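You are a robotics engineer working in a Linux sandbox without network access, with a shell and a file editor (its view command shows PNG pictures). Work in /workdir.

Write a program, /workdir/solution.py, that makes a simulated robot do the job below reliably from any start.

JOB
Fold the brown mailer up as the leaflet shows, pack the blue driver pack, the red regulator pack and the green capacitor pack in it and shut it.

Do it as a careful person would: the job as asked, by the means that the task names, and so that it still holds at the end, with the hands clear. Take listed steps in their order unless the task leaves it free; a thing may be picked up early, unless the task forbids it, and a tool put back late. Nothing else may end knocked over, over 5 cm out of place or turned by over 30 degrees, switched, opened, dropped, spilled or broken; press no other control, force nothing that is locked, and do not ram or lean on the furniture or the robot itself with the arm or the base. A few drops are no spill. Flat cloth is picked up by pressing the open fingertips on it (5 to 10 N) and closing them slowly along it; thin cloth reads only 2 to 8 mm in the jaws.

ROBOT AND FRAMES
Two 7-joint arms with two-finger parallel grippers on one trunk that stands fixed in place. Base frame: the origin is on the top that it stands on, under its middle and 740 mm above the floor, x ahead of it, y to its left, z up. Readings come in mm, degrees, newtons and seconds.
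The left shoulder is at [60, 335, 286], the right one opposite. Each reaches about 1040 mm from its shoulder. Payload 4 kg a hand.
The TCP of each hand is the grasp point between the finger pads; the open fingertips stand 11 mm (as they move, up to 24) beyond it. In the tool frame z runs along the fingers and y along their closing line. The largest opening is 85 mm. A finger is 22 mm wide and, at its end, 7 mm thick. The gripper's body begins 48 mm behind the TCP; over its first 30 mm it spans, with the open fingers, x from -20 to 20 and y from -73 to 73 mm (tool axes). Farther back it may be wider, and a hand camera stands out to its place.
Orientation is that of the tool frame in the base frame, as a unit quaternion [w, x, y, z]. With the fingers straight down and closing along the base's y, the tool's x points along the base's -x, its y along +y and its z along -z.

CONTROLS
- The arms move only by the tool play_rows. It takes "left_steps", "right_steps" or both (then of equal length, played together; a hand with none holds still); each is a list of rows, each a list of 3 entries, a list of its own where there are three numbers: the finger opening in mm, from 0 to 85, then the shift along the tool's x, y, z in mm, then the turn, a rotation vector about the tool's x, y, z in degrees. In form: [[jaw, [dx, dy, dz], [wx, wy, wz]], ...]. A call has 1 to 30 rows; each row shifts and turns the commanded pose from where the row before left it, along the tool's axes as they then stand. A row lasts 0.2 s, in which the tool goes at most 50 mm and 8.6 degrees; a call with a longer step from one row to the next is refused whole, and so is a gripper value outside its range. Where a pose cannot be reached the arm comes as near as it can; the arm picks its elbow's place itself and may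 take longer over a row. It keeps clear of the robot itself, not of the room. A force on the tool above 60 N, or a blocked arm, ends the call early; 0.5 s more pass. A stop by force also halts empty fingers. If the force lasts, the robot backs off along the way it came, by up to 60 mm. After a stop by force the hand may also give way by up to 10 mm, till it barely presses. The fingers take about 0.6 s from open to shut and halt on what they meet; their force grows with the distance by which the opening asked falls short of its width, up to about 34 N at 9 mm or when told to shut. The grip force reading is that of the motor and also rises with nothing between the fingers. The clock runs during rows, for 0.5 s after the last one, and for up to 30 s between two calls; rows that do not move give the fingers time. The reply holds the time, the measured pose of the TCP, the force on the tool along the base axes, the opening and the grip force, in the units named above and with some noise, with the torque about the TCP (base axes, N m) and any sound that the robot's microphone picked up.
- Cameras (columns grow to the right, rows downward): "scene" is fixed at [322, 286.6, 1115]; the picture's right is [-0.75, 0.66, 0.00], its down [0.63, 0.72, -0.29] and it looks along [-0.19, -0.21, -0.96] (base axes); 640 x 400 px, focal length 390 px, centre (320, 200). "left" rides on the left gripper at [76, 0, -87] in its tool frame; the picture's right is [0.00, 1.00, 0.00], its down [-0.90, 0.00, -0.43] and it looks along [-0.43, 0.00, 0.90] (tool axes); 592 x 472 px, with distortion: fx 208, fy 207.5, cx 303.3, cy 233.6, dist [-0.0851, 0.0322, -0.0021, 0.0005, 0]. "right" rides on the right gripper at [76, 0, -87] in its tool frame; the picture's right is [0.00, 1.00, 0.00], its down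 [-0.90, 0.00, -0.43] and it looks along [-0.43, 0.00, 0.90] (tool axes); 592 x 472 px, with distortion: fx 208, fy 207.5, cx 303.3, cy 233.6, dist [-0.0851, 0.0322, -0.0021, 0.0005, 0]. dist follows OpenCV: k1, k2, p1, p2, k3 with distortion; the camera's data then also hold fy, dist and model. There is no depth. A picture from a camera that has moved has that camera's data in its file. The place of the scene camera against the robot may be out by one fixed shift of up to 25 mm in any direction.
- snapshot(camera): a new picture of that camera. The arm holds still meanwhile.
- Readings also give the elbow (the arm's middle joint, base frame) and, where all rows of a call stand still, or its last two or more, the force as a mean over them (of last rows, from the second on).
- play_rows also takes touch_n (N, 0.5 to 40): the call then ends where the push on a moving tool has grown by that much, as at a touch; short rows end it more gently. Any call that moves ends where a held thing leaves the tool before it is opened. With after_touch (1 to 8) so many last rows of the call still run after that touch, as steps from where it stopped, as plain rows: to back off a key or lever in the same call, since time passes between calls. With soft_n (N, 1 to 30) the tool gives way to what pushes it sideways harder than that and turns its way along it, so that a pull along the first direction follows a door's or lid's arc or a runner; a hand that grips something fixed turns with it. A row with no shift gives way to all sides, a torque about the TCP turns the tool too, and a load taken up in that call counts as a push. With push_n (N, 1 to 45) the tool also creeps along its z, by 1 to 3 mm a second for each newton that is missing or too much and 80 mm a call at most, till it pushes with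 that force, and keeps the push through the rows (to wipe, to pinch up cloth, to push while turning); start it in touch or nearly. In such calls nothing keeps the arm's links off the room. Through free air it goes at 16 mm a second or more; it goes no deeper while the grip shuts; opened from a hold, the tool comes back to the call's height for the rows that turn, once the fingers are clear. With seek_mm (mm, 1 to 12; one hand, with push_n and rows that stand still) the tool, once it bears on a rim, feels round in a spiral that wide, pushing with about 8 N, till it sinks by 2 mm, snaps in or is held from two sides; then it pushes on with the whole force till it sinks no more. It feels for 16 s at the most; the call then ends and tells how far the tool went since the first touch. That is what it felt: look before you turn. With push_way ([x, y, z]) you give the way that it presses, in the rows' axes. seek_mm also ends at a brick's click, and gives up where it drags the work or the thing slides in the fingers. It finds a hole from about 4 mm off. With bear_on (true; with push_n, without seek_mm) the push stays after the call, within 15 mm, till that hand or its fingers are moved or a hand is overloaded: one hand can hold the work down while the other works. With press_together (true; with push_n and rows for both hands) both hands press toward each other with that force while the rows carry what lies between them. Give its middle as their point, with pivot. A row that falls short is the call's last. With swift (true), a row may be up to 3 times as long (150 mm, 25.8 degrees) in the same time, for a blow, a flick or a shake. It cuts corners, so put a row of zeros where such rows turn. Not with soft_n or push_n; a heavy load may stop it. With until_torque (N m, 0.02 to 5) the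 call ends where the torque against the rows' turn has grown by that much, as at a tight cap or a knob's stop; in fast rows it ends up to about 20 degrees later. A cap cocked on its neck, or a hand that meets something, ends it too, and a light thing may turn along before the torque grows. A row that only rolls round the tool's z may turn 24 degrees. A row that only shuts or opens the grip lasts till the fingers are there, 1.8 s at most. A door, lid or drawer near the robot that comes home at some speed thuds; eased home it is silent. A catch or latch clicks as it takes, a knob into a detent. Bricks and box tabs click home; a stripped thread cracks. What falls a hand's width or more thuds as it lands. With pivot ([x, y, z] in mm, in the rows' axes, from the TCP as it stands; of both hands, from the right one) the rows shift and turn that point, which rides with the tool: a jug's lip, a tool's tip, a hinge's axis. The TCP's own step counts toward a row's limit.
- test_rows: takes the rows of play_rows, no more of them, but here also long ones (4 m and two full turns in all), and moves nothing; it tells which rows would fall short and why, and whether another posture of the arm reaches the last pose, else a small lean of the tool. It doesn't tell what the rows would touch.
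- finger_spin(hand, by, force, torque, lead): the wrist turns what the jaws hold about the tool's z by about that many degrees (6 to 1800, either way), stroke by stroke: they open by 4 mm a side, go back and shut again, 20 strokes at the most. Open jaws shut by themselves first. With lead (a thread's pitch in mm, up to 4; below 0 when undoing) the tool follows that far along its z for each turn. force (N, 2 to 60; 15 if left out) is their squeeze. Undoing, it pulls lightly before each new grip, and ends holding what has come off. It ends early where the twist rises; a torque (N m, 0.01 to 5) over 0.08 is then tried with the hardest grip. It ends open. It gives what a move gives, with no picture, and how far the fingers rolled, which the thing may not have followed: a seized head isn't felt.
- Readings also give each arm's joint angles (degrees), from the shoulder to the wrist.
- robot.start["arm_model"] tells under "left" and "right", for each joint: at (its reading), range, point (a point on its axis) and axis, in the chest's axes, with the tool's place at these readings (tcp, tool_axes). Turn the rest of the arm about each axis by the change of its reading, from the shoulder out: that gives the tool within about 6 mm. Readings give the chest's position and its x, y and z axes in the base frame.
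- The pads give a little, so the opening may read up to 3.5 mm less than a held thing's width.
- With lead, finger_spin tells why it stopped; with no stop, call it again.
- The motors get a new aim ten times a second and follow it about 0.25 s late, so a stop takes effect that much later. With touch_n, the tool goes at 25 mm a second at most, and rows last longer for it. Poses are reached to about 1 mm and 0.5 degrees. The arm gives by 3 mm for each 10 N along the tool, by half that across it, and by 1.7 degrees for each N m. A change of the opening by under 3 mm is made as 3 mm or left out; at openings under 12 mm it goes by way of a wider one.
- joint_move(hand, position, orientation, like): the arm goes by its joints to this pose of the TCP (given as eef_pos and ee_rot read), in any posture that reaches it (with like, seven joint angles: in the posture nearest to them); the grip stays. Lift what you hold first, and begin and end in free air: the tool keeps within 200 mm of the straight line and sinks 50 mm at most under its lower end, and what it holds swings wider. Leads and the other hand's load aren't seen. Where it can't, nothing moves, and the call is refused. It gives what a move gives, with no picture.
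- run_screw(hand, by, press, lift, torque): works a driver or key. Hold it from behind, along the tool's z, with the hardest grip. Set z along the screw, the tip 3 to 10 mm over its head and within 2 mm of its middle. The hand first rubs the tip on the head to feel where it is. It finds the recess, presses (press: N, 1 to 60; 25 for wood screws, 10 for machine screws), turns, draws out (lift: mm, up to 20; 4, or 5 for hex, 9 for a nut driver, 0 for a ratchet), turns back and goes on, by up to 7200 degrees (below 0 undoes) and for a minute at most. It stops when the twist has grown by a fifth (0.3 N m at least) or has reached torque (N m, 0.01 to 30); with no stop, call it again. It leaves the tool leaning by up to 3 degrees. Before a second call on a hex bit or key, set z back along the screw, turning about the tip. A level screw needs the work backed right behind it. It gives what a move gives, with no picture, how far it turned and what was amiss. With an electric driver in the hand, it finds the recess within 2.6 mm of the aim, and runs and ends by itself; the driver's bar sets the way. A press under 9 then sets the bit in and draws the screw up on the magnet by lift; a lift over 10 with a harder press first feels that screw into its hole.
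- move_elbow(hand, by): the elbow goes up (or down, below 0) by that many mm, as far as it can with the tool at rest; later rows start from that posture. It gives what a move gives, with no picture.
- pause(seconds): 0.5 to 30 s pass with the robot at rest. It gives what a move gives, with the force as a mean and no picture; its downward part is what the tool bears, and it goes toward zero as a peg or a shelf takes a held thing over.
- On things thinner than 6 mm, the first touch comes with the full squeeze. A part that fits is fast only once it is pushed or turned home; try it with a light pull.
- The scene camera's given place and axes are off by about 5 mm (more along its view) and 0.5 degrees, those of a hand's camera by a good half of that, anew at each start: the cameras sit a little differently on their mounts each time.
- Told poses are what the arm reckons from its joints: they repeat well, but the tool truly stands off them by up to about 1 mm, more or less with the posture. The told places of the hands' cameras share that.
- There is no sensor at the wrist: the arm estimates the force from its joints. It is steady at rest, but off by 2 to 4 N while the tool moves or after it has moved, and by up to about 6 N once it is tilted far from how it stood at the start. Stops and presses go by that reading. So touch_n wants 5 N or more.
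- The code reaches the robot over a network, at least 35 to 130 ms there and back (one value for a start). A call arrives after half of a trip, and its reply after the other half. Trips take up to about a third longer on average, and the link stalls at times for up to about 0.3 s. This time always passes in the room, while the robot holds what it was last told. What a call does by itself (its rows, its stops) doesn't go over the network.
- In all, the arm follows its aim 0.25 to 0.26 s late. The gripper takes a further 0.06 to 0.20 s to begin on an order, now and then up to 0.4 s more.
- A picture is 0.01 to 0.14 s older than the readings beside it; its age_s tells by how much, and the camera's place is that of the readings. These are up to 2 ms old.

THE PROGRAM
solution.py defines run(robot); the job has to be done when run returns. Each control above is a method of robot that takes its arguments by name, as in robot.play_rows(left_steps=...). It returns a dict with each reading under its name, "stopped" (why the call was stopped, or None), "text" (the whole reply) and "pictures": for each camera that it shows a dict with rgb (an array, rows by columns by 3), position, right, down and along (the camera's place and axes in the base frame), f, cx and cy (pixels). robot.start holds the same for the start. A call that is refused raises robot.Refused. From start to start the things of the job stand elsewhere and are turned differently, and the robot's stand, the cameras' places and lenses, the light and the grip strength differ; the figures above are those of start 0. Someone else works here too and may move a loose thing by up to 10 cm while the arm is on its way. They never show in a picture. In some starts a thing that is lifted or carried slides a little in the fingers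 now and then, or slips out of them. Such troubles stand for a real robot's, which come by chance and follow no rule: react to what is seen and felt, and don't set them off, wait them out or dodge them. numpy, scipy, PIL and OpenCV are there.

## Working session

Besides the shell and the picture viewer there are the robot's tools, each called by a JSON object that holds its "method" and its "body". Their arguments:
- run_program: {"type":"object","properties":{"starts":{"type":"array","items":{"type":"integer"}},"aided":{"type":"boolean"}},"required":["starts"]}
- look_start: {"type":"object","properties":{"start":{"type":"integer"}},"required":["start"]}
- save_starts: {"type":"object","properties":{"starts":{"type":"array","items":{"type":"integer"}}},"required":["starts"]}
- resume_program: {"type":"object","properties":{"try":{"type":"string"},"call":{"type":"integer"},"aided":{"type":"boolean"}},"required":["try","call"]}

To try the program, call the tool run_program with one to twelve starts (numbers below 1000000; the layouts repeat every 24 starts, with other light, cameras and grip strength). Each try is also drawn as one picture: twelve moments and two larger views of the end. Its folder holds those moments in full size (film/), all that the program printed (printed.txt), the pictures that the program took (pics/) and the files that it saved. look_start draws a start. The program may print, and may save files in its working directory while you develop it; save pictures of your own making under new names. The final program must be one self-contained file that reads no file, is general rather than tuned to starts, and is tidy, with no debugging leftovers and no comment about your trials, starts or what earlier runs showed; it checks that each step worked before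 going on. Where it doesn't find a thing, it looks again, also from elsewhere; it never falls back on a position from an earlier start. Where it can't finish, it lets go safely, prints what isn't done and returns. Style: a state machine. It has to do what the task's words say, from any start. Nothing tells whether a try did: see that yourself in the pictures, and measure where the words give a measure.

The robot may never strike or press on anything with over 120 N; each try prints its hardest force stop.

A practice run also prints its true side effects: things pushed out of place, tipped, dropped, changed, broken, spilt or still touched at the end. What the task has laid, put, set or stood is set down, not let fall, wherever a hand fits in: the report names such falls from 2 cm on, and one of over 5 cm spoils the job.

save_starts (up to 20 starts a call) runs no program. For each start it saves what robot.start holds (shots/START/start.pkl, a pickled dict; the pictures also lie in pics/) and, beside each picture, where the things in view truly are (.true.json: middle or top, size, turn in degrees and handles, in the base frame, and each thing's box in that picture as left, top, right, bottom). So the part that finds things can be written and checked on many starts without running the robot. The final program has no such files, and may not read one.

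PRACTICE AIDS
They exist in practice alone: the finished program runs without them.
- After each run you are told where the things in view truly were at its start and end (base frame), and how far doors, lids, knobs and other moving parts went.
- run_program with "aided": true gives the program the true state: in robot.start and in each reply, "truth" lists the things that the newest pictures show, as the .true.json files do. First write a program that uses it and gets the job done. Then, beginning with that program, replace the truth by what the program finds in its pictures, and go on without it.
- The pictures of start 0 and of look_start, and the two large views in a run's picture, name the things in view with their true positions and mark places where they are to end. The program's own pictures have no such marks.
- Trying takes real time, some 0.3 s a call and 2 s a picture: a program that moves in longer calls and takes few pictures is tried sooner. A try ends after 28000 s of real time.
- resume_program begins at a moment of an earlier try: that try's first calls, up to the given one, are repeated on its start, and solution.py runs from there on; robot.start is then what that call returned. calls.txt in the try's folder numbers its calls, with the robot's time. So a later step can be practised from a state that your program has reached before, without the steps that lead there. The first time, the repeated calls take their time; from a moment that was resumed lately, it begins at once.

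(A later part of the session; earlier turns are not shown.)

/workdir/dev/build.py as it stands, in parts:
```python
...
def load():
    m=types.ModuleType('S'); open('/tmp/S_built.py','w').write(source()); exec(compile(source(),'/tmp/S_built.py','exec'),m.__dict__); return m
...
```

View /workdir/tmp/inbox.png

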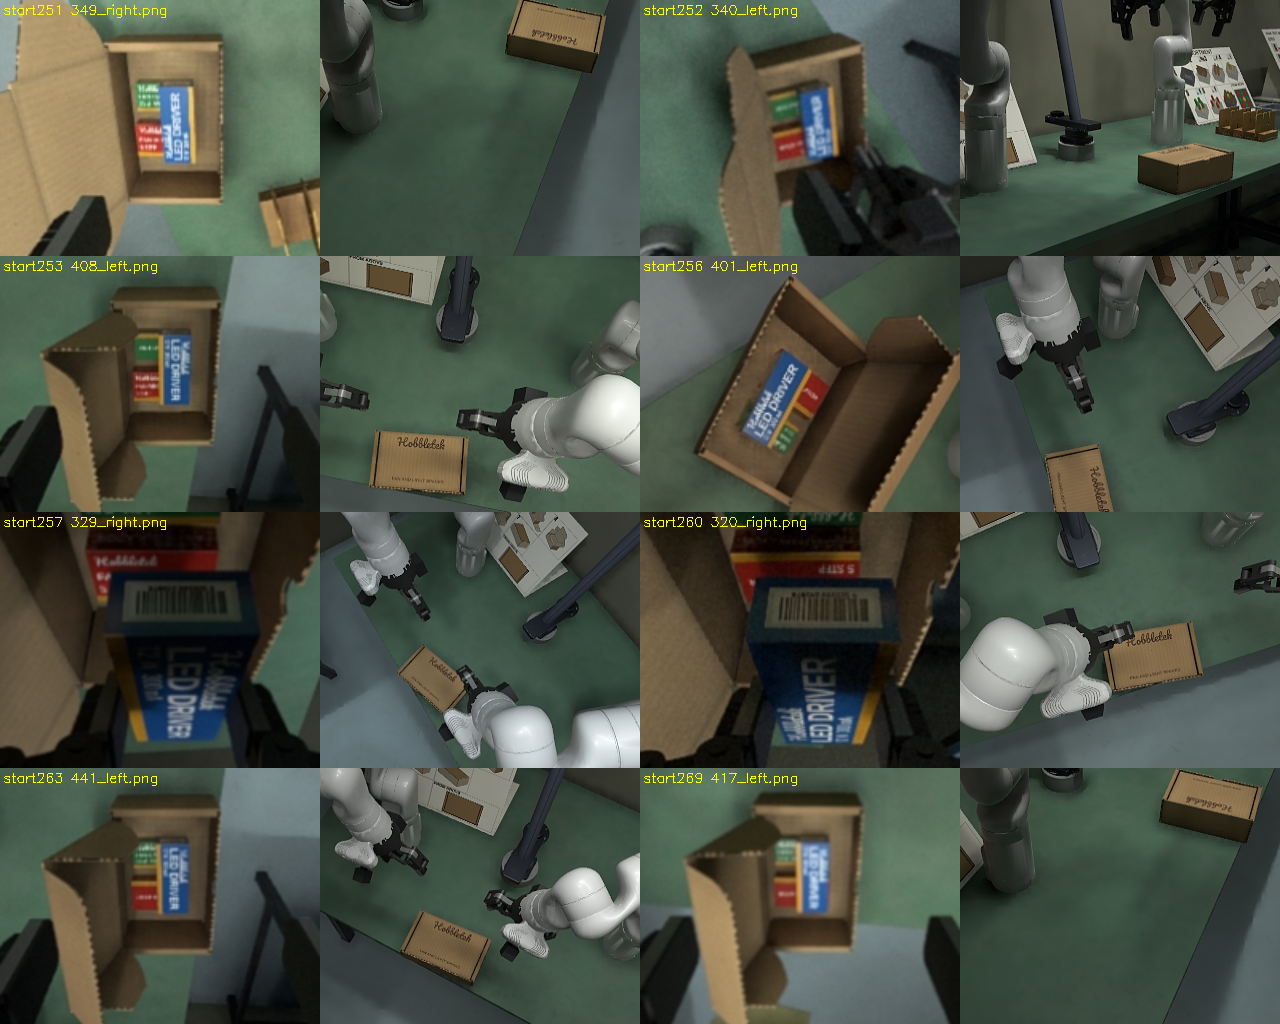

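```bash
cd /workdir && ls shots | head -30; f=$(ls shots/*/pics/*scene*.true.json | head -1); python3 - <<EOF
import json,glob
seen={}
for f in glob.glob('/workdir/shots/*/pics/*.true.json')+glob.glob('/workdir/shots/*/*.true.json'):
    d=json.load(open(f))
    items=d if isinstance(d,list) else d.get('things',d)
    for t in items:
        n=t.get('name') if isinstance(t,dict) else t
        if isinstance(t,dict) and ('pack' in n or 'inside' in n or n=='brown mailer'):
            seen.setdefault(n,[]).append(t)
for n,v in seen.items():
    print(n,len(v)); print('  ',v[0]); print('  sizes',{tuple(t.get('size',[])) for t in v})
EOF
grep -n "PACK" dev/c_model.py dev/h_job.py dev/i_steps.py | head -40
```

```text
0
1
10
11
12
13
14
15
16
17
18
19
2
20
21
22
23
3
4
5
6
7
8
9
brown mailer 72
   {'name': 'brown mailer', 'centre': [280.0, -150.0, 2.0], 'size': [196.0, 118.0, 3.0], 'yaw': 123.0, 'tilt': 0, 'foot_top_z': [0.0, 3.0], 'box': [413, 210, 451, 237]}
  sizes {(196.0, 118.0, 3.0)}
blue driver pack 72
   {'name': 'blue driver pack', 'centre': [231.0, -439.0, 11.0], 'size': [100.0, 40.0, 22.0], 'yaw': 179.0, 'tilt': 0, 'foot_top_z': [0.0, 22.0], 'box': [279, 264, 344, 312]}
  sizes {(100.0, 40.0, 22.0)}
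brown mailer inside 72
   {'name': 'brown mailer inside', 'top': [277.0, -152.0, 3.0], 'size': [152.0, 91.0], 'yaw': 123.0}
  sizes {(152.0, 91.0)}
green capacitor pack 69
   {'name': 'green capacitor pack', 'centre': [145.0, -556.0, 11.0], 'size': [70.0, 36.0, 22.0], 'yaw': -153.0, 'tilt': 0, 'foot_top_z': [0.0, 22.0], 'box': [198, 302, 249, 331]}
  sizes {(70.0, 36.0, 22.0)}
red regulator pack 66
   {'name': 'red regulator pack', 'centre': [197.0, 326.0, 11.0], 'size': [75.0, 46.0, 22.0], 'yaw': 137.0, 'tilt': 0, 'foot_top_z': [0.0, 22.0], 'box': [443, 267, 469, 287]}
  sizes {(75.0, 46.0, 22.0)}
dev/c_model.py:77:PACKS = {"red": vec(75, 46, 22), "green": vec(70, 36, 22), "blue": vec(100, 40, 22)}
dev/h_job.py:206:        length, width, height = PACKS[name]
dev/i_steps.py:67:        missing = [name for name in PACKS if not self.see_pack(name, views, 1500)]
dev/i_steps.py:75:        name = next((name for name in self.loose if not self.takes(grasps(name, PACKING_TILTS))), None)
dev/i_steps.py:149:        name = next((name for name in PACKS if name not in self.packed), None)
dev/i_steps.py:152:        ways = [way for take in self.takes(grasps(name, PACKING_TILTS)) for way in packing_ways(take)]
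```

```bash
cd /workdir && wc -l dev/[a-z]_*.py && cat dev/i_steps.py
```

```text
   156 dev/a_geom.py
   113 dev/b_kin.py
    88 dev/c_model.py
   115 dev/d_bot.py
   312 dev/e_vision.py
   368 dev/f_ops.py
   354 dev/g_plan.py
   514 dev/h_job.py
   226 dev/i_steps.py
  2246 total


# ---------------------------------------------------------------- the state machine

MOST_VISITS = 14
STEPS = {"survey": "finding the things", "make_room": "clearing the work place", "front_wall": "the front wall",
         "back_wall": "the back wall", "ears": "the ears", "sides": "the side walls", "packs": "packing",
         "flap": "the tuck flap", "wings": "the lid wings", "lid": "shutting the lid"}


class Job(Bench):
    """Each state does one step or finds it done, and returns the state that follows."""

    current, pressed_home = "survey", False

    def advance(self, state):
        self.visits[state] += 1
        self.current = state if state in STEPS else self.current
        if self.visits[state] > MOST_VISITS * (1 if state in STEPS else 2):
            return self.give_up()
        try:
            return getattr(self, state)()
        except (Trouble, ValueError, self.hands.robot.Refused) as trouble:
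            print(f"Trouble with {STEPS[self.current]}: {trouble}")
            return "recover"

    def recover(self):
        """Backs off and looks again; a path on which a hand was overloaded is not taken a second time."""
        hand, self.hands.overloaded = self.hands.overloaded, None
        if hand in self.aimed_at:
            self.arms[hand].refused.append(self.aimed_at[hand])
        self.back_off()
        if self.current != "survey":
            self.inspect()
            if self.fetching:
                self.find_pack(self.fetching[1].name)
                self.fetching = None
        return self.current

    def give_up(self):
        try:
            self.back_off()
        except (Trouble, self.hands.robot.Refused) as trouble:
            print(f"Trouble with letting go: {trouble}")
        left = list(STEPS)[list(STEPS).index(self.current):]
        print("Not done: " + ", ".join(STEPS[state] for state in left))
        return "done"

    def end_step(self, worker):
        self.rise(worker)
        self.let_go()
        return self.inspect()

    def nearer_side(self, sides):
        return max(sides, key=lambda side: side * self.place.axes[0, 0])

    def survey(self):
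        """Finds the blank, which also sets the cameras right, then the packs and the free parts of the table."""
        views = self.look_everywhere(self.visits["survey"] - 1)
        for camera in self.cameras.values():
            camera.balance([view for view in views if view.camera is camera])
        blank = located(Figure(MAILER, Place(0, 0, 0), {}), views, spots(250 * EX, 900, 15), range(0, 360, 6))
        blank = fitted(blank, views, {}, list(self.cameras.values()), reaches=(4, 3, 2, 2, 1.5))
        if not blank.borne_out(views, 0.85):
            raise Trouble("the mailer is not to be seen")
        self.place, self.room = blank.place, Room.mapped(views, [blank])
        missing = [name for name in PACKS if not self.see_pack(name, views, 1500)]
        if missing:
            raise Trouble(f"the {missing[0]} pack is not to be seen")
        self.room = Room.mapped(views, [blank, *[pack_figure(*pack) for pack in self.loose.items()]])
        return "make_room"

    def make_room(self):
        """Packs that lie close to the robot's posts are fetched while the blank is still flat."""
        name = next((name for name in self.loose if not self.takes(grasps(name, PACKING_TILTS))), None)
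        if name is None:
            return "front_wall"
        self.set_aside(name)
        return "make_room"

    def front_wall(self):
        if self.angles["front"] > 83:
            return "back_wall"
        floor = (-1.0, -2.0, 0.0)[(self.visits["front_wall"] - 1) % 3]
        way, worker = self.prepare(front_wall_ways(self.angles, floor), [{"front": a} for a in (20, 90, 150)])
        self.expect({"front": 89, ("front ear", 1): -24, ("front ear", -1): -24})
        self.bear_down(OTHER[worker], 40)
        self.follow(worker, way.work)
        self.end_step(worker)
        return "front_wall"

    def back_wall(self):
        if self.angles["back"] > 52:
            return "ears"
        way, worker = self.prepare(back_wall_ways(), [{"back": a} for a in (8, 30, 60, 90, 130)])
        (under, fold), (grip, tipping, hold), holder = way.stages, way.holds, OTHER[worker]
        self.expect({"back": 65, "lid": -14})
        self.follow(holder, tipping, 5, 3)
        self.follow(worker, under, 20)
        self.follow(holder, grip[-1:], 5, 3)
        self.let_go()
        self.holding = {worker: under}
        self.hover(holder, self.place.poses(hold))
        self.holding = {holder: hold}
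        self.follow(holder, hold, 25)
        self.follow(worker, fold, 25)
        self.end_step(worker)
        return "back_wall"

    def ears(self):
        open_ears = {side: [wall for wall in ("back", "front") if self.angles[wall + " ear", side] < 72] for side in (1, -1)}
        sides = [side for side in (1, -1) if open_ears[side]]
        if not sides:
            return "sides"
        side = self.nearer_side(sides)
        way, worker = self.prepare(ear_ways(self.angles, side, open_ears[side]))
        self.expect({(wall + " ear", side): 88 for wall in open_ears[side]})
        for stage in way.stages:
            self.follow(worker, stage, 20)
        self.end_step(worker)
        return "ears"

    def sides(self):
        """A side whose two tabs were not heard to click is pressed home once more."""
        sides = [side for side in (1, -1) if self.angles["inner", side] != 90 or side not in self.latched]
        if not sides:
            return "packs"
        side = self.nearer_side([side for side in sides if self.angles["outer", side] > 25] or sides)
        shapes = [{("outer", side): a} for a in (10, 40, 70)] + [{"back": 90}]
        way, worker = self.prepare(side_ways(self.angles, side), shapes)
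        (under, roll, seat, home), (grip, tipping), holder = way.stages, way.holds, OTHER[worker]
        chain, clicks = [(name, side) for name in SIDE_PANELS], self.hands.clicks
        self.expect(dict.fromkeys(["front", "back", ("front ear", side), ("back ear", side), *chain], 90),
                    dict(zip(chain, (50, 56, 42)), back=75))
        self.follow(holder, tipping, 5, 2)
        self.follow(worker, under, 20)
        self.follow(holder, [grip[-1].moved((0, 0, -1))], 5, 2)
        self.follow(worker, roll)
        for _ in range(3):
            if self.hands.clicks < clicks + 2:
                self.follow(worker, seat)
        self.follow(worker, home)
        if self.hands.clicks >= clicks + 2 or self.angles["inner", side] == 90:
            self.latched.add(side)
        self.end_step(worker)
        return "ears"

    def packs(self):
        name = next((name for name in PACKS if name not in self.packed), None)
        if name is None:
            return "flap"
        ways = [way for take in self.takes(grasps(name, PACKING_TILTS)) for way in packing_ways(take)]
        if not ways:
            self.set_aside(name)
            return "packs"
        way, hand = self.prepare(ways)
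        self.pick(hand, way.take.grasp)
        self.carry(hand, self.place.poses(way.work))
        self.check_load()
        self.confirm(hand)
        self.set_down(hand, self.place.poses(way.work))
        if not self.see_packed(name, self.inspect()):
            raise Trouble(f"the {name} pack does not show in the mailer")
        self.fetching = None
        return "packs"

    def flap(self):
        if self.angles["flap"] > 55:
            return "wings"
        way, worker = self.prepare(flap_ways(self.angles))
        self.expect({"flap": 67})
        for stage in way.stages:
            self.follow(worker, stage, 20)
        self.end_step(worker)
        return "flap"

    def wings(self):
        sides = [side for side in (1, -1) if self.angles["wing", side] < 84]
        if not sides:
            return "lid"
        side = self.nearer_side(sides)
        way, worker = self.prepare(wing_ways(self.angles, side, 154))
        self.expect({("wing", side): 91})
        self.follow(worker, way.work)
        self.end_step(worker)
        return "wings"

    def lid(self):
        """The lid is pressed home only once the flap is seen to be in, for it keeps the bend that it gets."""
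        if self.angles["lid"] > (72 if self.pressed_home else 88):
            print("The mailer is folded, packed and shut.")
            return "done"
        way, worker = self.prepare(lid_ways(self.angles))
        push, tuck, shut, home = way.stages
        self.expect({"lid": 90, "flap": 90}, {"lid": 35, "flap": 70})
        for stage in (push, tuck):
            self.check_bearing(OTHER[worker])
            self.follow(worker, stage)
        if not self.flap_is_in(worker):
            self.expect({"lid": 35, "flap": 70})
            raise Trouble("the flap did not go in behind the front wall")
        self.press_lid(worker, shut)
        self.pressed_home = self.press_lid(worker, home)
        self.end_step(worker)
        return "lid"

    def press_lid(self, hand, path):
        """Follows the path till the lid resists, bears on it and lifts off; says whether the lid went all the way."""
        self.hands.play({hand: self.place.poses(path)}, touch_n=14)
        self.hands.play({hand: [self.hands.aim[hand].kept(6)]}, push_n=22)
        self.hands.resync(hand)
        lowest = self.hands.aim[hand]
        self.hands.go(hand, [lowest.moved((0, 0, 10), rows=4), lowest.moved((0, 0, 50), 85, 5)])
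        return lowest.at[2] < path[-1].at[2] + 3

    def flap_is_in(self, hand):
        """A flap that has missed juts out over the front wall and forces the fingers apart."""
        ahead = self.place.to_base(list(product(range(-60, 61, 5), (-72, -78, -84), [WALL])))
        jutting = mean_seen(seen_as("card", [self.glance(hand)], ahead), None) > 0.3
        return not jutting and self.hands.width(hand) < self.hands.aim[hand].jaw + 6


def run(robot):
    job, state = Job(robot), "survey"
    while state != "done":
        state = job.advance(state)
```

```bash
cd /workdir && cat dev/h_job.py
```

```text
# ---------------------------------------------------------------- the robot at the table

STATIONS = ((340, 400), (290, 110))
SURVEY_HEIGHT, EYE_HEIGHT = 470.0, 440.0
CAMERA_PLACE = vec(76, 0, -87)


class Bench:
    """What the robot believes about the things on the table, and the moves that all steps share."""

    def __init__(self, robot):
        self.arms = {hand: Arm(hand, robot.start) for hand in HANDS}
        self.hands, self.aimed_at = Hands(robot, self.arms), {}
        self.cameras = {hand: Camera() for hand in HANDS}
        self.room = self.place = self.holding = self.fetching = self.just_found = None
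        self.angles, self.outcomes = dict.fromkeys(PANELS, 0.0), [{}]
        self.loose, self.packed, self.latched, self.visits = {}, set(), set(), Counter()

    def balls(self, hand, path):
        at, axes = sampled(path)
        slack, joints, elbow, wrist = self.arms[hand].follow(at[None], axes[None])
        return slack[0], joints[0], self.arms[hand].balls(at, axes, elbow[0], wrist[0])

    def present_balls(self, hand):
        pose, arm = self.hands.pose(hand), self.arms[hand]
        return arm.balls(pose.at, pose.axes, self.hands.elbow(hand), pose.at - arm.tool * pose.axes[:, 2])

    def rise(self, hand):
        if self.hands.aim[hand].at[2] < CLEAR_HEIGHT - 10:
            stopped = self.hands.play({hand: way_up(self.hands.aim[hand])})
            if stopped and self.hands.pose(hand).at[2] < 190:
                raise Trouble(stopped)

    def nearest(self, hand, poses):
        """Of these poses, the one within easy reach that the joints get to soonest."""
        at, axes = np.array([[p.at] for p in poses]), np.array([[p.axes] for p in poses])
        slack, joints, _, _ = self.arms[hand].follow(at, axes)
        strain = 20 * np.maximum(EASY_SLACK - slack, 0) + 5 * np.abs(joints[:, 0, 2])
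        best = np.argmin(np.abs(joints[:, 0] - self.hands.joints(hand)).max(1) + strain)
        return poses[best], joints[best, 0]

    def stand_aside(self, hand):
        """A hand that is hemmed in by the robot first comes straight forward, where its arm can unwind."""
        spot = vec(400, 430 * SIDE[hand], CLEAR_HEIGHT + 40)
        poses = [Pose(spot, upright((cos(a), sin(a))), 0) for a in range(0, 360, 30)]
        self.rise(hand)
        aim = self.hands.aim[hand]
        if np.linalg.norm(aim.at - spot) > 20 and not self.hands.joint_move(hand, *self.nearest(hand, poses)):
            self.hands.play({hand: [aim.moved(max(330 - aim.at[0], 0) * EX)]})
            for goals in ([self.hands.aim[hand]], poses):
                self.hands.joint_move(hand, *self.nearest(hand, goals))

    def make_way(self, hand, path):
        """Sends the other hand aside if it is idle and near this hand's way."""
        other = OTHER[hand]
        if other not in (self.holding or {}):
            _, _, balls = self.balls(hand, [self.hands.aim[hand].raised(CLEAR_HEIGHT), *path])
            if (gap(balls, ARM_BALLS, self.present_balls(other), ARM_BALLS).min() < 100
                    or SIDE[other] * (self.hands.pose(other).at[1] - path[0].at[1]) < 100):
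                self.stand_aside(other)

    def travel(self, hand, pose, joints):
        """Through the free air over the table, by way of the place aside if need be; says whether it got there."""
        self.rise(hand)
        self.make_way(hand, [pose])
        if self.hands.joint_move(hand, pose, joints):
            return True
        for idle in (OTHER[hand], hand):
            if idle not in (self.holding or {}):
                self.stand_aside(idle)
        return self.hands.joint_move(hand, pose, joints)

    def hover(self, hand, path):
        """Takes the hand over the beginning of a path, in the posture that suits all of it. If the robot
        finds none, later plans keep off this path."""
        path = from_above(path)
        poses = [Pose(at, axes, 0) for at, axes in zip(*sampled(path))]
        self.make_way(hand, path)
        self.aimed_at[hand] = min(poses, key=lambda pose: pose.at[2])
        self.arms[hand].refused.append(self.aimed_at[hand])
        for joints in postures(self.balls(hand, path)[1][0]):
            if self.travel(hand, path[0], joints) and self.hands.joints_allow(hand, poses):
                self.arms[hand].refused.pop()
                return
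        raise Trouble(f"the joints of the {hand} arm do not allow the move")

    # -- looking

    def view(self, hand):
        """A view with the fingers out of the way, unless they have a load."""
        if not self.hands.laden and self.hands.aim[hand].jaw < 85:
            self.hands.go(hand, [self.hands.aim[hand].moved(jaw=85, rows=3)])
        return self.glance(hand)

    def glance(self, hand):
        picture, other = self.hands.look(hand), OTHER[hand]
        arms = {arm: np.column_stack([self.present_balls(arm), ARM_BALLS]) for arm in HANDS}
        return View(picture, self.cameras[hand], np.vstack([
            POST_BALLS, arms[hand][:8], gripper_balls(self.hands.pose(hand), self.hands.laden),
            arms[other], gripper_balls(self.hands.pose(other), False)]))

    def look_around(self, hand, x, y):
        """Four views from one station, with the hand rolled by a quarter turn between them."""
        spot = vec(x, y, SURVEY_HEIGHT)
        out = bearing(*(spot - self.arms[hand].shoulder)[1::-1])
        poses = [Pose(spot, upright((cos(out + a), sin(out + a))), 85) for a in (-135, -45, 45, 135)]
        first, joints = self.nearest(hand, [poses[0], poses[-1]])
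        self.travel(hand, first, joints)
        views = [self.view(hand)]
        for pose in poses[1:] if first is poses[0] else poses[-2::-1]:
            self.hands.go(hand, [pose], swing=23)
            views.append(self.view(hand))
        return views

    def look_everywhere(self, attempt):
        """Views of the whole table, from other stations at each attempt."""
        ahead, aside = ((0, 0), (60, -50), (-40, 30))[attempt % 3]
        for hand in HANDS:
            self.rise(hand)
        return [view for x, y in STATIONS for hand in HANDS
                for view in self.look_around(hand, x + ahead, (y + aside) * SIDE[hand])]

    def outlooks(self, hand, eye, point):
        """The poses within reach that have the hand's camera at `eye`, leaning toward the point."""
        out = (eye - point) * (1, 1, 0) + 0.1 * EX
        tilt = lean(out, min(bearing(np.linalg.norm(out), EYE_HEIGHT), 24))
        poses = [Pose(eye - axes @ CAMERA_PLACE, axes, 85)
                 for axes in (tilt @ upright((cos(a), sin(a))) for a in range(0, 360, 30))]
        return [pose for pose in poses if pose.at[0] > 165
                and Reach(self.arms[hand], self.room, [pose, pose], Sites([0, 0, 0])).slack[0] >= LEAST_SLACK]

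    def look_at(self, point, ahead):
        """Views of a point from so far ahead of it, one by each hand that can get to its own side of it;
        failing that, one by the nearer hand from wherever it can."""
        x, y = np.clip(point[0] + ahead, 200, 470), np.clip(point[1], self.room.ends[0] + 150, self.room.ends[1] - 150)
        goals = {hand: [pose for pose in self.outlooks(hand, vec(x, y + 150 * SIDE[hand], EYE_HEIGHT), point)
                        if SIDE[hand] * (pose.at[1] - y) > 105] for hand in HANDS}
        if not any(goals.values()):
            hand = "left" if y > 0 else "right"
            goals = {hand: self.outlooks(hand, vec(320, np.clip(y, -500, 500), EYE_HEIGHT), point)}
        goals = {hand: self.nearest(hand, poses) for hand, poses in goals.items() if poses}
        for hand in sorted(goals, key=lambda hand: SIDE[hand] * (self.hands.pose(hand).at[1] - y)):
            self.travel(hand, *goals[hand])
        return [self.view(hand) for hand in goals] or self.look_everywhere(0)

    def figure(self, angles=()):
        return Figure(MAILER, self.place, {**self.angles, **dict(angles)})

    def expect(self, hope, *others):
        """Notes the creases that the coming step should bend, and how else it might end."""
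        self.outcomes = [hope, {name: self.angles[name] for name in hope}, *others]

    def mailer_in(self, views, reach):
        """The mailer as these views show it, sought within `reach` of where it was; None if they do not."""
        figure = unfolded(self.figure(), views, self.outcomes)
        if not figure.borne_out(views, 0.8):
            found = [located(self.figure(outcome), views, spots(self.place.origin, reach, 15), range(0, 360, 6))
                     for outcome in self.outcomes]
            place = max(found, key=lambda trial: trial.score(views)).place
            moved = unfolded(Figure(MAILER, place, self.angles), views, self.outcomes)
            figure = max(figure, moved, key=lambda trial: trial.score(views))
        return figure if figure.borne_out(views, 0.72) else None

    def inspect(self):
        """Finds the mailer and the angles of its creases; whatever is not as hoped gets a second look."""
        views = self.look_at(self.place.origin, 40)
        figure = self.mailer_in(views, 150)
        if figure is None or any(abs(figure.angles[name] - angle) > 12 for name, angle in self.outcomes[0].items()):
            views += self.look_at((figure or self).place.origin, 180 if self.place.x < 340 else -140)
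            figure = self.mailer_in(views, 150)
        if figure is None:
            views = self.look_everywhere(self.visits["recover"])
            figure = self.mailer_in(views, 600)
        if figure is None:
            raise Trouble("the mailer is not to be seen")
        self.place, self.angles, self.outcomes = figure.place, squared(figure.angles), [{}]
        for name in self.loose:
            self.see_pack(name, views, 130, 0.75)
        return views

    def confirm(self, hand):
        """Looks whether the mailer still lies where the step was planned for, and takes up small shifts."""
        views = [self.view(hand)]
        figure = fitted(self.figure(), views, dict.fromkeys(loose_creases(self.angles), 2.0), place_doubt=4.0)
        share, count = figure.support(views)
        if count > 30:
            if share < 0.55 or not figure.place.near(self.place, 15, 6):
                raise Trouble("the mailer is not where it was")
            self.place = figure.place

    def see_pack(self, name, views, reach, share=0.6):
        """Seeks a loose pack where it was and then within `reach` of there, and says whether it was found."""
        known = self.loose.get(name, Place(250, 0, 0))
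        figure = fitted(pack_figure(name, known), views, {}, reaches=(4, 3, 2), place_doubt=2.0)
        if name not in self.loose or not figure.borne_out(views, 0.8):
            figure = located(figure, views, self.room.spots(known.origin, reach), range(0, 180, 12))
            if not (figure.borne_out(views, share) and figure.colourful(views)):
                return False
        self.loose[name] = Place(figure.place.x, figure.place.y, known.yaw + wrap(2 * (figure.place.yaw - known.yaw)) / 2)
        return True

    def see_packed(self, name, views):
        """Counts a pack as packed if enough of its colour shows inside the mailer, and says whether it does."""
        length, width, height = PACKS[name]
        inside = self.place.to_base(list(product(range(-80, 81, 4), range(-48, 49, 4), [BERTHS[name][3] + height])))
        colour = "pale green" if name == "green" else name
        if 16 * np.nansum(seen_as(colour, views, inside), 1).max() > 0.2 * length * width:
            del self.loose[name]
            self.packed.add(name)
        return name in self.packed

    def stance_of(self, name, views, reach):
        """How a pack most likely stands, within `reach` of where it was, and its figure then."""
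        known = self.loose[name]
        near = self.room.spots(known.origin, reach)
        figures = {stance: located(pack_figure(name, known, stance), views, near, range(0, 180, 12)) for stance in STANCES}
        return max(figures.items(), key=lambda found: found[1].score(views, 2.0))

    def find_pack(self, name):
        """Looks for a pack that got away: where it was last, in the mailer, and then all over the table."""
        self.just_found = name
        views = self.look_at(self.loose[name].origin, 60)
        if (self.stance_of(name, views, 200)[0] == "flat" and self.see_pack(name, views, 200)
                or self.latched and self.see_packed(name, self.look_at(self.place.origin, 130))):
            return
        views = self.look_everywhere(self.visits["recover"])
        stance, figure = self.stance_of(name, views, 1500)
        if stance != "flat" and figure.borne_out(views, 0.75) and figure.colourful(views):
            self.loose[name] = figure.place
            self.lay_flat(figure)
            views = self.look_at(figure.place.origin, 60)
        if not self.see_pack(name, views, 1500):
            raise Trouble(f"the {name} pack is not to be seen")

    # -- holding the mailer

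    def follow(self, hand, path, step=15.0, swing=8.0):
        """Plays a path that is given in the mailer's frame; the way to its beginning is through free air."""
        path = self.place.poses(path)
        self.approach(hand, path[0])
        self.hands.go(hand, path, step, swing)

    def approach(self, hand, pose):
        aim = self.hands.aim[hand]
        if np.linalg.norm(pose.at - aim.at) > 60:
            self.hands.go(hand, [pose.raised(min(200, aim.at[2])), pose])

    def withdraw(self, hand, jaw, distance=75):
        """Opens the fingers, draws them back and rises; straight up if the way back is barred."""
        opened = self.hands.aim[hand].moved(jaw=jaw, rows=4 if jaw else 1)
        away = [opened.back(distance), *way_up(opened.back(distance))]
        self.make_way(hand, away)
        if self.hands.play({hand: [opened, *away]}):
            self.rise(hand)

    def let_go(self):
        for hand, path in (self.holding or {}).items():
            if self.hands.aim[hand].at[2] < CLEAR_HEIGHT - 10:
                self.withdraw(hand, path[0].jaw)
        self.holding = None

    def back_off(self):
        """Takes both hands out of the work, the one that holds the mailer last."""
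        if self.hands.laden:
            self.put_back()
        for hand in HANDS:
            aim = self.hands.aim[hand]
            if hand not in (self.holding or {}) and aim.at[2] < CLEAR_HEIGHT - 10:
                jaw = aim.jaw if self.hands.width(hand) < aim.jaw + 1 else min(self.hands.width(hand) + 25, 85)
                self.withdraw(hand, jaw, 0 if self.fetching else 75)
        self.let_go()

    def take_hold(self, grip):
        """Holds the mailer as `grip` says (a path for each hand in it), unless that is so already."""
        if same_grip(grip, self.holding):
            return
        self.let_go()
        for hand, path in grip.items():
            self.hover(hand, self.place.poses(path))
            self.confirm(hand)
            self.holding = {**(self.holding or {}), hand: path}
            self.follow(hand, path, 12)
            if path[-1].jaw < path[0].jaw and not 1.0 < self.hands.width(hand) < 9.0:
                raise Trouble("the fingers did not get the card")
        self.holding = grip

    def bear_down(self, hand, force):
        """Presses on along the fingers till the hand bears on the mailer with about this force."""
        deeper = np.clip(0.45 * (force - self.hands.force(hand)[2]), 0, 10)
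        self.hands.go(hand, [self.hands.aim[hand].back(-deeper, rows=3)])

    def check_bearing(self, hand):
        if self.hands.force(hand)[2] < 10:
            raise Trouble("the holding hand does not bear on the mailer")

    def drag(self, grip, places):
        self.take_hold(grip)
        slides = {hand: [place.poses([path[-1].moved()])[0] for place in places] for hand, path in grip.items()}
        hand, path = next(iter(grip.items()))
        self.make_way(hand, slides[hand])
        stopped = self.hands.play(slides)
        pose = self.hands.pose(hand)
        spin = pose.axes @ path[-1].axes.T
        yaw = np.degrees(np.arctan2(spin[1, 0], spin[0, 0]))
        self.place = Place(*(pose.at - turn(EZ, yaw) @ path[-1].at)[:2], yaw) if stopped else places[-1]
        if stopped:
            raise Trouble(stopped)

    def plan(self, ways, shapes=({},)):
        """With the usual margins if there is a way to keep them, else with narrower ones."""
        planners = (Planner(self.arms, self.room, self.place, self.angles, self.loose, leeway) for leeway in LEEWAYS)
        return next(filter(None, (planner.plan(ways, shapes, planner.grips(self.packed)) for planner in planners)), None)

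    def prepare(self, ways, shapes=({},)):
        """Clears the way, slides the mailer to where the step can be done, takes hold of it, and brings
        the working hand over it. Returns the way chosen and that hand."""
        for _ in range(5):
            plan = self.plan(ways, shapes)
            if plan is None:
                for arm in self.arms.values():
                    arm.refused.clear()
                raise Trouble("no place was found where the arms can do this")
            if not plan.blocking:
                break
            self.set_aside(plan.blocking[0], [place.origin for _, places in plan.drags for place in places])
        else:
            raise Trouble("packs keep lying in the way")
        for grip, places in plan.drags:
            self.drag(grip, places)
        if plan.way.holds:
            self.take_hold({OTHER[plan.worker]: plan.way.holds[0]})
            self.expect(plan.way.held)
            self.angles.update(plan.way.held)
            self.hover(plan.worker, self.place.poses(plan.way.work))
            self.confirm(plan.worker)
        else:
            self.let_go()
        return plan.way, plan.worker

    # -- packs

    def able(self, hand, path, sites):
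        return Reach(self.arms[hand], self.room, from_above(path), sites).slack

    def takes(self, choices, leeway=0.0):
        """Those of the grasps that a hand can reach."""
        site = Sites.at(self.loose[choices[0].name])
        reaches = [(grasp, hand, Reach(self.arms[hand], self.room, from_above(grasp.take), site, leeway))
                   for grasp in choices for hand in HANDS]
        return [Take(grasp, hand, reach) for grasp, hand, reach in reaches if reach.slack[0] >= LEAST_SLACK]

    def unhindered(self, takes):
        """Those of the takes that keep clear of the mailer, which is slid away first if there are none."""
        for _ in range(2):
            card = self.place.to_base(mailer_points(self.angles))
            clear = [take for take in takes if card[:, 2].max() < 9 or take.room_left(card[card[:, 2] > 8]) > 8]
            if clear or not takes:
                return clear
            plan = self.plan([Way([[Pose(vec(0, 0, CLEAR_HEIGHT), upright(EX), 0)]], take=take) for take in takes[:6]])
            for grip, places in plan.drags if plan else []:
                self.drag(grip, places)
            self.let_go()
        return []

    def check_load(self):
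        hand, grasp = self.fetching
        if abs(self.hands.width(hand) + 1.5 - grasp.width) > 6.5:
            raise Trouble(f"the fingers do not have the {grasp.name} pack")

    def check_place(self, hand, name):
        """Looks whether a pack still lies where the hand is going for it, and takes up small shifts."""
        planned, must_show, self.just_found = self.loose[name], name != self.just_found, None
        if not self.see_pack(name, [self.view(hand)], 130) and must_show or not self.loose[name].near(planned, 25, 20):
            raise Trouble(f"the {name} pack is not where it was")

    def check_between(self, hand, name):
        """From this close a pack shows poorly, so it has to be plainly elsewhere to count as moved."""
        views, planned = [self.view(hand)], self.loose[name]
        there = fitted(pack_figure(name, planned), views, {}, reaches=(4, 3, 2), place_doubt=2.0)
        best = located(there, views, self.room.spots(planned.origin, 70), range(0, 180, 12))
        if best.score(views, 2.0) > there.score(views, 2.0) + 10 and not best.place.near(planned, 12, 360):
            raise Trouble(f"the {name} pack is not between the fingers")

    def pick(self, hand, grasp):
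        """Comes down round a pack by feel, with a look before that and another before the fingers shut."""
        name, self.fetching = grasp.name, (hand, grasp)
        above, around, shut = grasp.take
        self.hover(hand, self.loose[name].poses(grasp.take))
        self.approach(hand, self.loose[name].poses([above.moved((0, 0, 40))])[0])
        self.check_place(hand, name)
        place = self.loose[name]
        self.hands.go(hand, place.poses([above, around.moved((0, 0, 27))]), 25)
        if self.hands.play({hand: place.poses([around])}, 3, touch_n=6):
            raise Trouble(f"a finger came down on the {name} pack")
        self.check_between(hand, name)
        self.hands.go(hand, place.poses([shut]))
        self.check_load()
        self.hands.laden = True

    def lay_flat(self, figure):
        """Leans a standing pack over till it lies down, by the hand and toward the side that has most room."""
        card = self.place.to_base(mailer_points(self.angles))
        place, best = figure.place, (LEAST_SLACK, None, None)
        for hand, path in product(HANDS, tipping_paths(figure.points[:, 2].max())):
            reach = Reach(self.arms[hand], self.room, from_above(path), Sites.at(place))
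            room = min(reach.slack[0], gap(reach.balls[0], ARM_BALLS, card, 0).min() + 10, EASY_SLACK)
            if room > best[0]:
                best = (room, hand, place.poses(path))
        _, hand, path = best
        if hand is None:
            raise Trouble("a standing pack cannot be laid flat")
        self.hover(hand, path)
        self.hands.go(hand, path, 20)
        self.rise(hand)

    def room_for(self, name, points):
        """How much room a pack would have at each of these points of the table."""
        card = self.place.to_base(mailer_points(self.angles))
        return np.min([self.room.inside(points) + 10, self.room.clutter_gap(points) - 20, post_gap(points) - 10,
                       cKDTree(card[:, :2]).query(points[:, :2])[0] - 20,
                       *[pack_gap(other, at, points) - 40 for other, at in self.loose.items() if other != name]], 0)

    def carry_path(self, hand, start, goal):
        """A low way over the table that keeps the hand and its load off the mailer and the robot."""
        card = self.place.to_base(mailer_points(self.angles))
        spin = Rotation.from_matrix(goal.axes @ start.axes.T).as_rotvec(degrees=True)[2]
        middle = (start.at + goal.at) / 2
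        vias = [middle, *self.place.to_base([(-150, -60, 0), (150, -60, 0)]), *[middle + shift * EX for shift in (80, 160)]]
        best = (np.inf, None)
        for rise, via, swing in product((0, 50), vias, (spin, spin - 360 * np.sign(spin))):
            corners = np.array([start.at, vec(*via[:2], middle[2]), goal.at]) + rise * EZ
            lengths = np.cumsum([0, *np.linalg.norm(np.diff(corners, axis=0), axis=1)]) + np.arange(3)
            path = [Pose([np.interp(share * lengths[-1], lengths, c) for c in corners.T],
                         turn(EZ, share * swing) @ start.axes, 0)
                    for share in np.linspace(0, 1, int(lengths[-1] / 40 + abs(swing) / 20) + 2)]
            slack, joints, balls = self.balls(hand, [start, *path, goal])
            load = np.array([p.at + 20 * p.axes[:, 2] for p in path])
            free = min(gap(balls, ARM_BALLS, card, 0).min(),
                       post_gap(balls[:, 8:], ARM_BALLS[8:], hand).min(), post_gap(load, 55).min(),
                       self.room.clutter_gap(balls, ARM_BALLS).min(), self.room.clutter_gap(load, 55).min())
            low = load[np.abs(self.place.from_base(load)[:, :2]).max(1) > 40]
            free = min(free, gap(low, vec(52), card[card[:, 2] > 80], 0) if len(low) and (card[:, 2] > 80).any() else 99)
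            overhang = np.maximum(30 - self.room.inside(load), 0).max()
            cost = lengths[-1] + abs(swing) + 3 * rise + 10 * overhang
            if slack >= LEAST_SLACK / 2 and free > 3 and joints[:, 1].min() > 8 and cost < best[0]:
                best = (cost, [*path, goal])
        return best[1]

    def carry(self, hand, path):
        """Lifts the pack in the hand and takes it over the beginning of `path`."""
        start = self.hands.aim[hand].raised(path[0].at[2])
        self.hands.go(hand, [start], 30)
        route = self.carry_path(hand, start, path[0])
        if route:
            self.make_way(hand, route + path[1:2])
        if route and self.hands.joints_allow(hand, route + path[1:2]):
            self.hands.go(hand, route, 30)
        else:
            self.hover(hand, path)
            self.approach(hand, path[0])

    def set_down(self, hand, path, highest=14.0):
        """Lowers the pack until it touches, which may be so much above the expected height, and lets go."""
        over, down, opened, away = path
        self.hands.go(hand, [over])
        stopped = self.hands.play({hand: [down.moved((0, 0, -2))]}, 5, touch_n=8)
        if self.hands.width(hand) < 8 or stopped and self.hands.pose(hand).at[2] - down.at[2] > highest:
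            raise Trouble("the pack did not get down to its place")
        self.hands.laden = False
        self.hands.go(hand, [self.hands.aim[hand].moved(jaw=max(opened.jaw, self.hands.width(hand) + 8), rows=5), away], 25)
        self.rise(hand)

    def put_back(self):
        """Returns the pack to where it was taken from; one that is gone is sought under the hand."""
        hand, grasp = self.fetching
        self.hands.play({hand: [self.hands.aim[hand].moved(jaw=0, rows=6)]})
        if self.hands.width(hand) > 8:
            path = grasp.put(self.loose[grasp.name], 0)
            self.carry(hand, path)
            self.set_down(hand, path, np.inf)
        else:
            self.hands.laden = False
            self.loose[grasp.name] = Place(*self.hands.pose(hand).at[:2], 0)

    def set_aside(self, name, busy=()):
        """Moves a loose pack to a spot away from the work, from which a hand can take it nearly upright."""
        self.let_go()
        place = self.loose[name]
        kinds = (self.unhindered(self.takes(kind, leeway)) for leeway in LEEWAYS for kind in grasp_kinds(name))
        takes = next(filter(None, kinds), [])
        rows = np.array(list(product(range(0, 500, 30), range(-600, 601, 30), range(0, 360, 30))), float)
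        points = np.column_stack([rows[:, :2], np.full(len(rows), 11)])
        busy = np.array([vec(250, 0, 0), self.place.origin, *busy])
        away = np.minimum(np.linalg.norm(points[:, None] - busy, axis=2).min(1), 470)
        cost = 0.15 * np.linalg.norm(points - place.origin, axis=1) + 0.1 * np.abs(wrap(rows[:, 2] - place.yaw)) - away
        keep = np.flatnonzero(self.room_for(name, points) > 60)
        keep = keep[np.argsort(cost[keep])[:1500]]
        sites, best = Sites(rows[keep]), (np.inf,)
        again = np.max([self.able(hand, [g.shut], sites) for g in grasps(name, (0, 20, -20)) for hand in HANDS], 0)
        for take in takes:
            slack = np.minimum(self.able(take.hand, [take.grasp.shut], sites), again)
            total = np.where(slack >= LEAST_SLACK + 2, cost[keep] + take.cost / 3, np.inf)
            if total.min() < best[0]:
                best = (total.min(), take.hand, take.grasp, Place(*sites.rows[total.argmin()]))
        if best[0] == np.inf:
            raise Trouble(f"the {name} pack cannot be moved")
        _, hand, grasp, spot = best
        path = grasp.put(spot, 0)
        self.pick(hand, grasp)
        self.carry(hand, path)
        self.set_down(hand, path)
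        self.loose[name], self.fetching = spot, None
```

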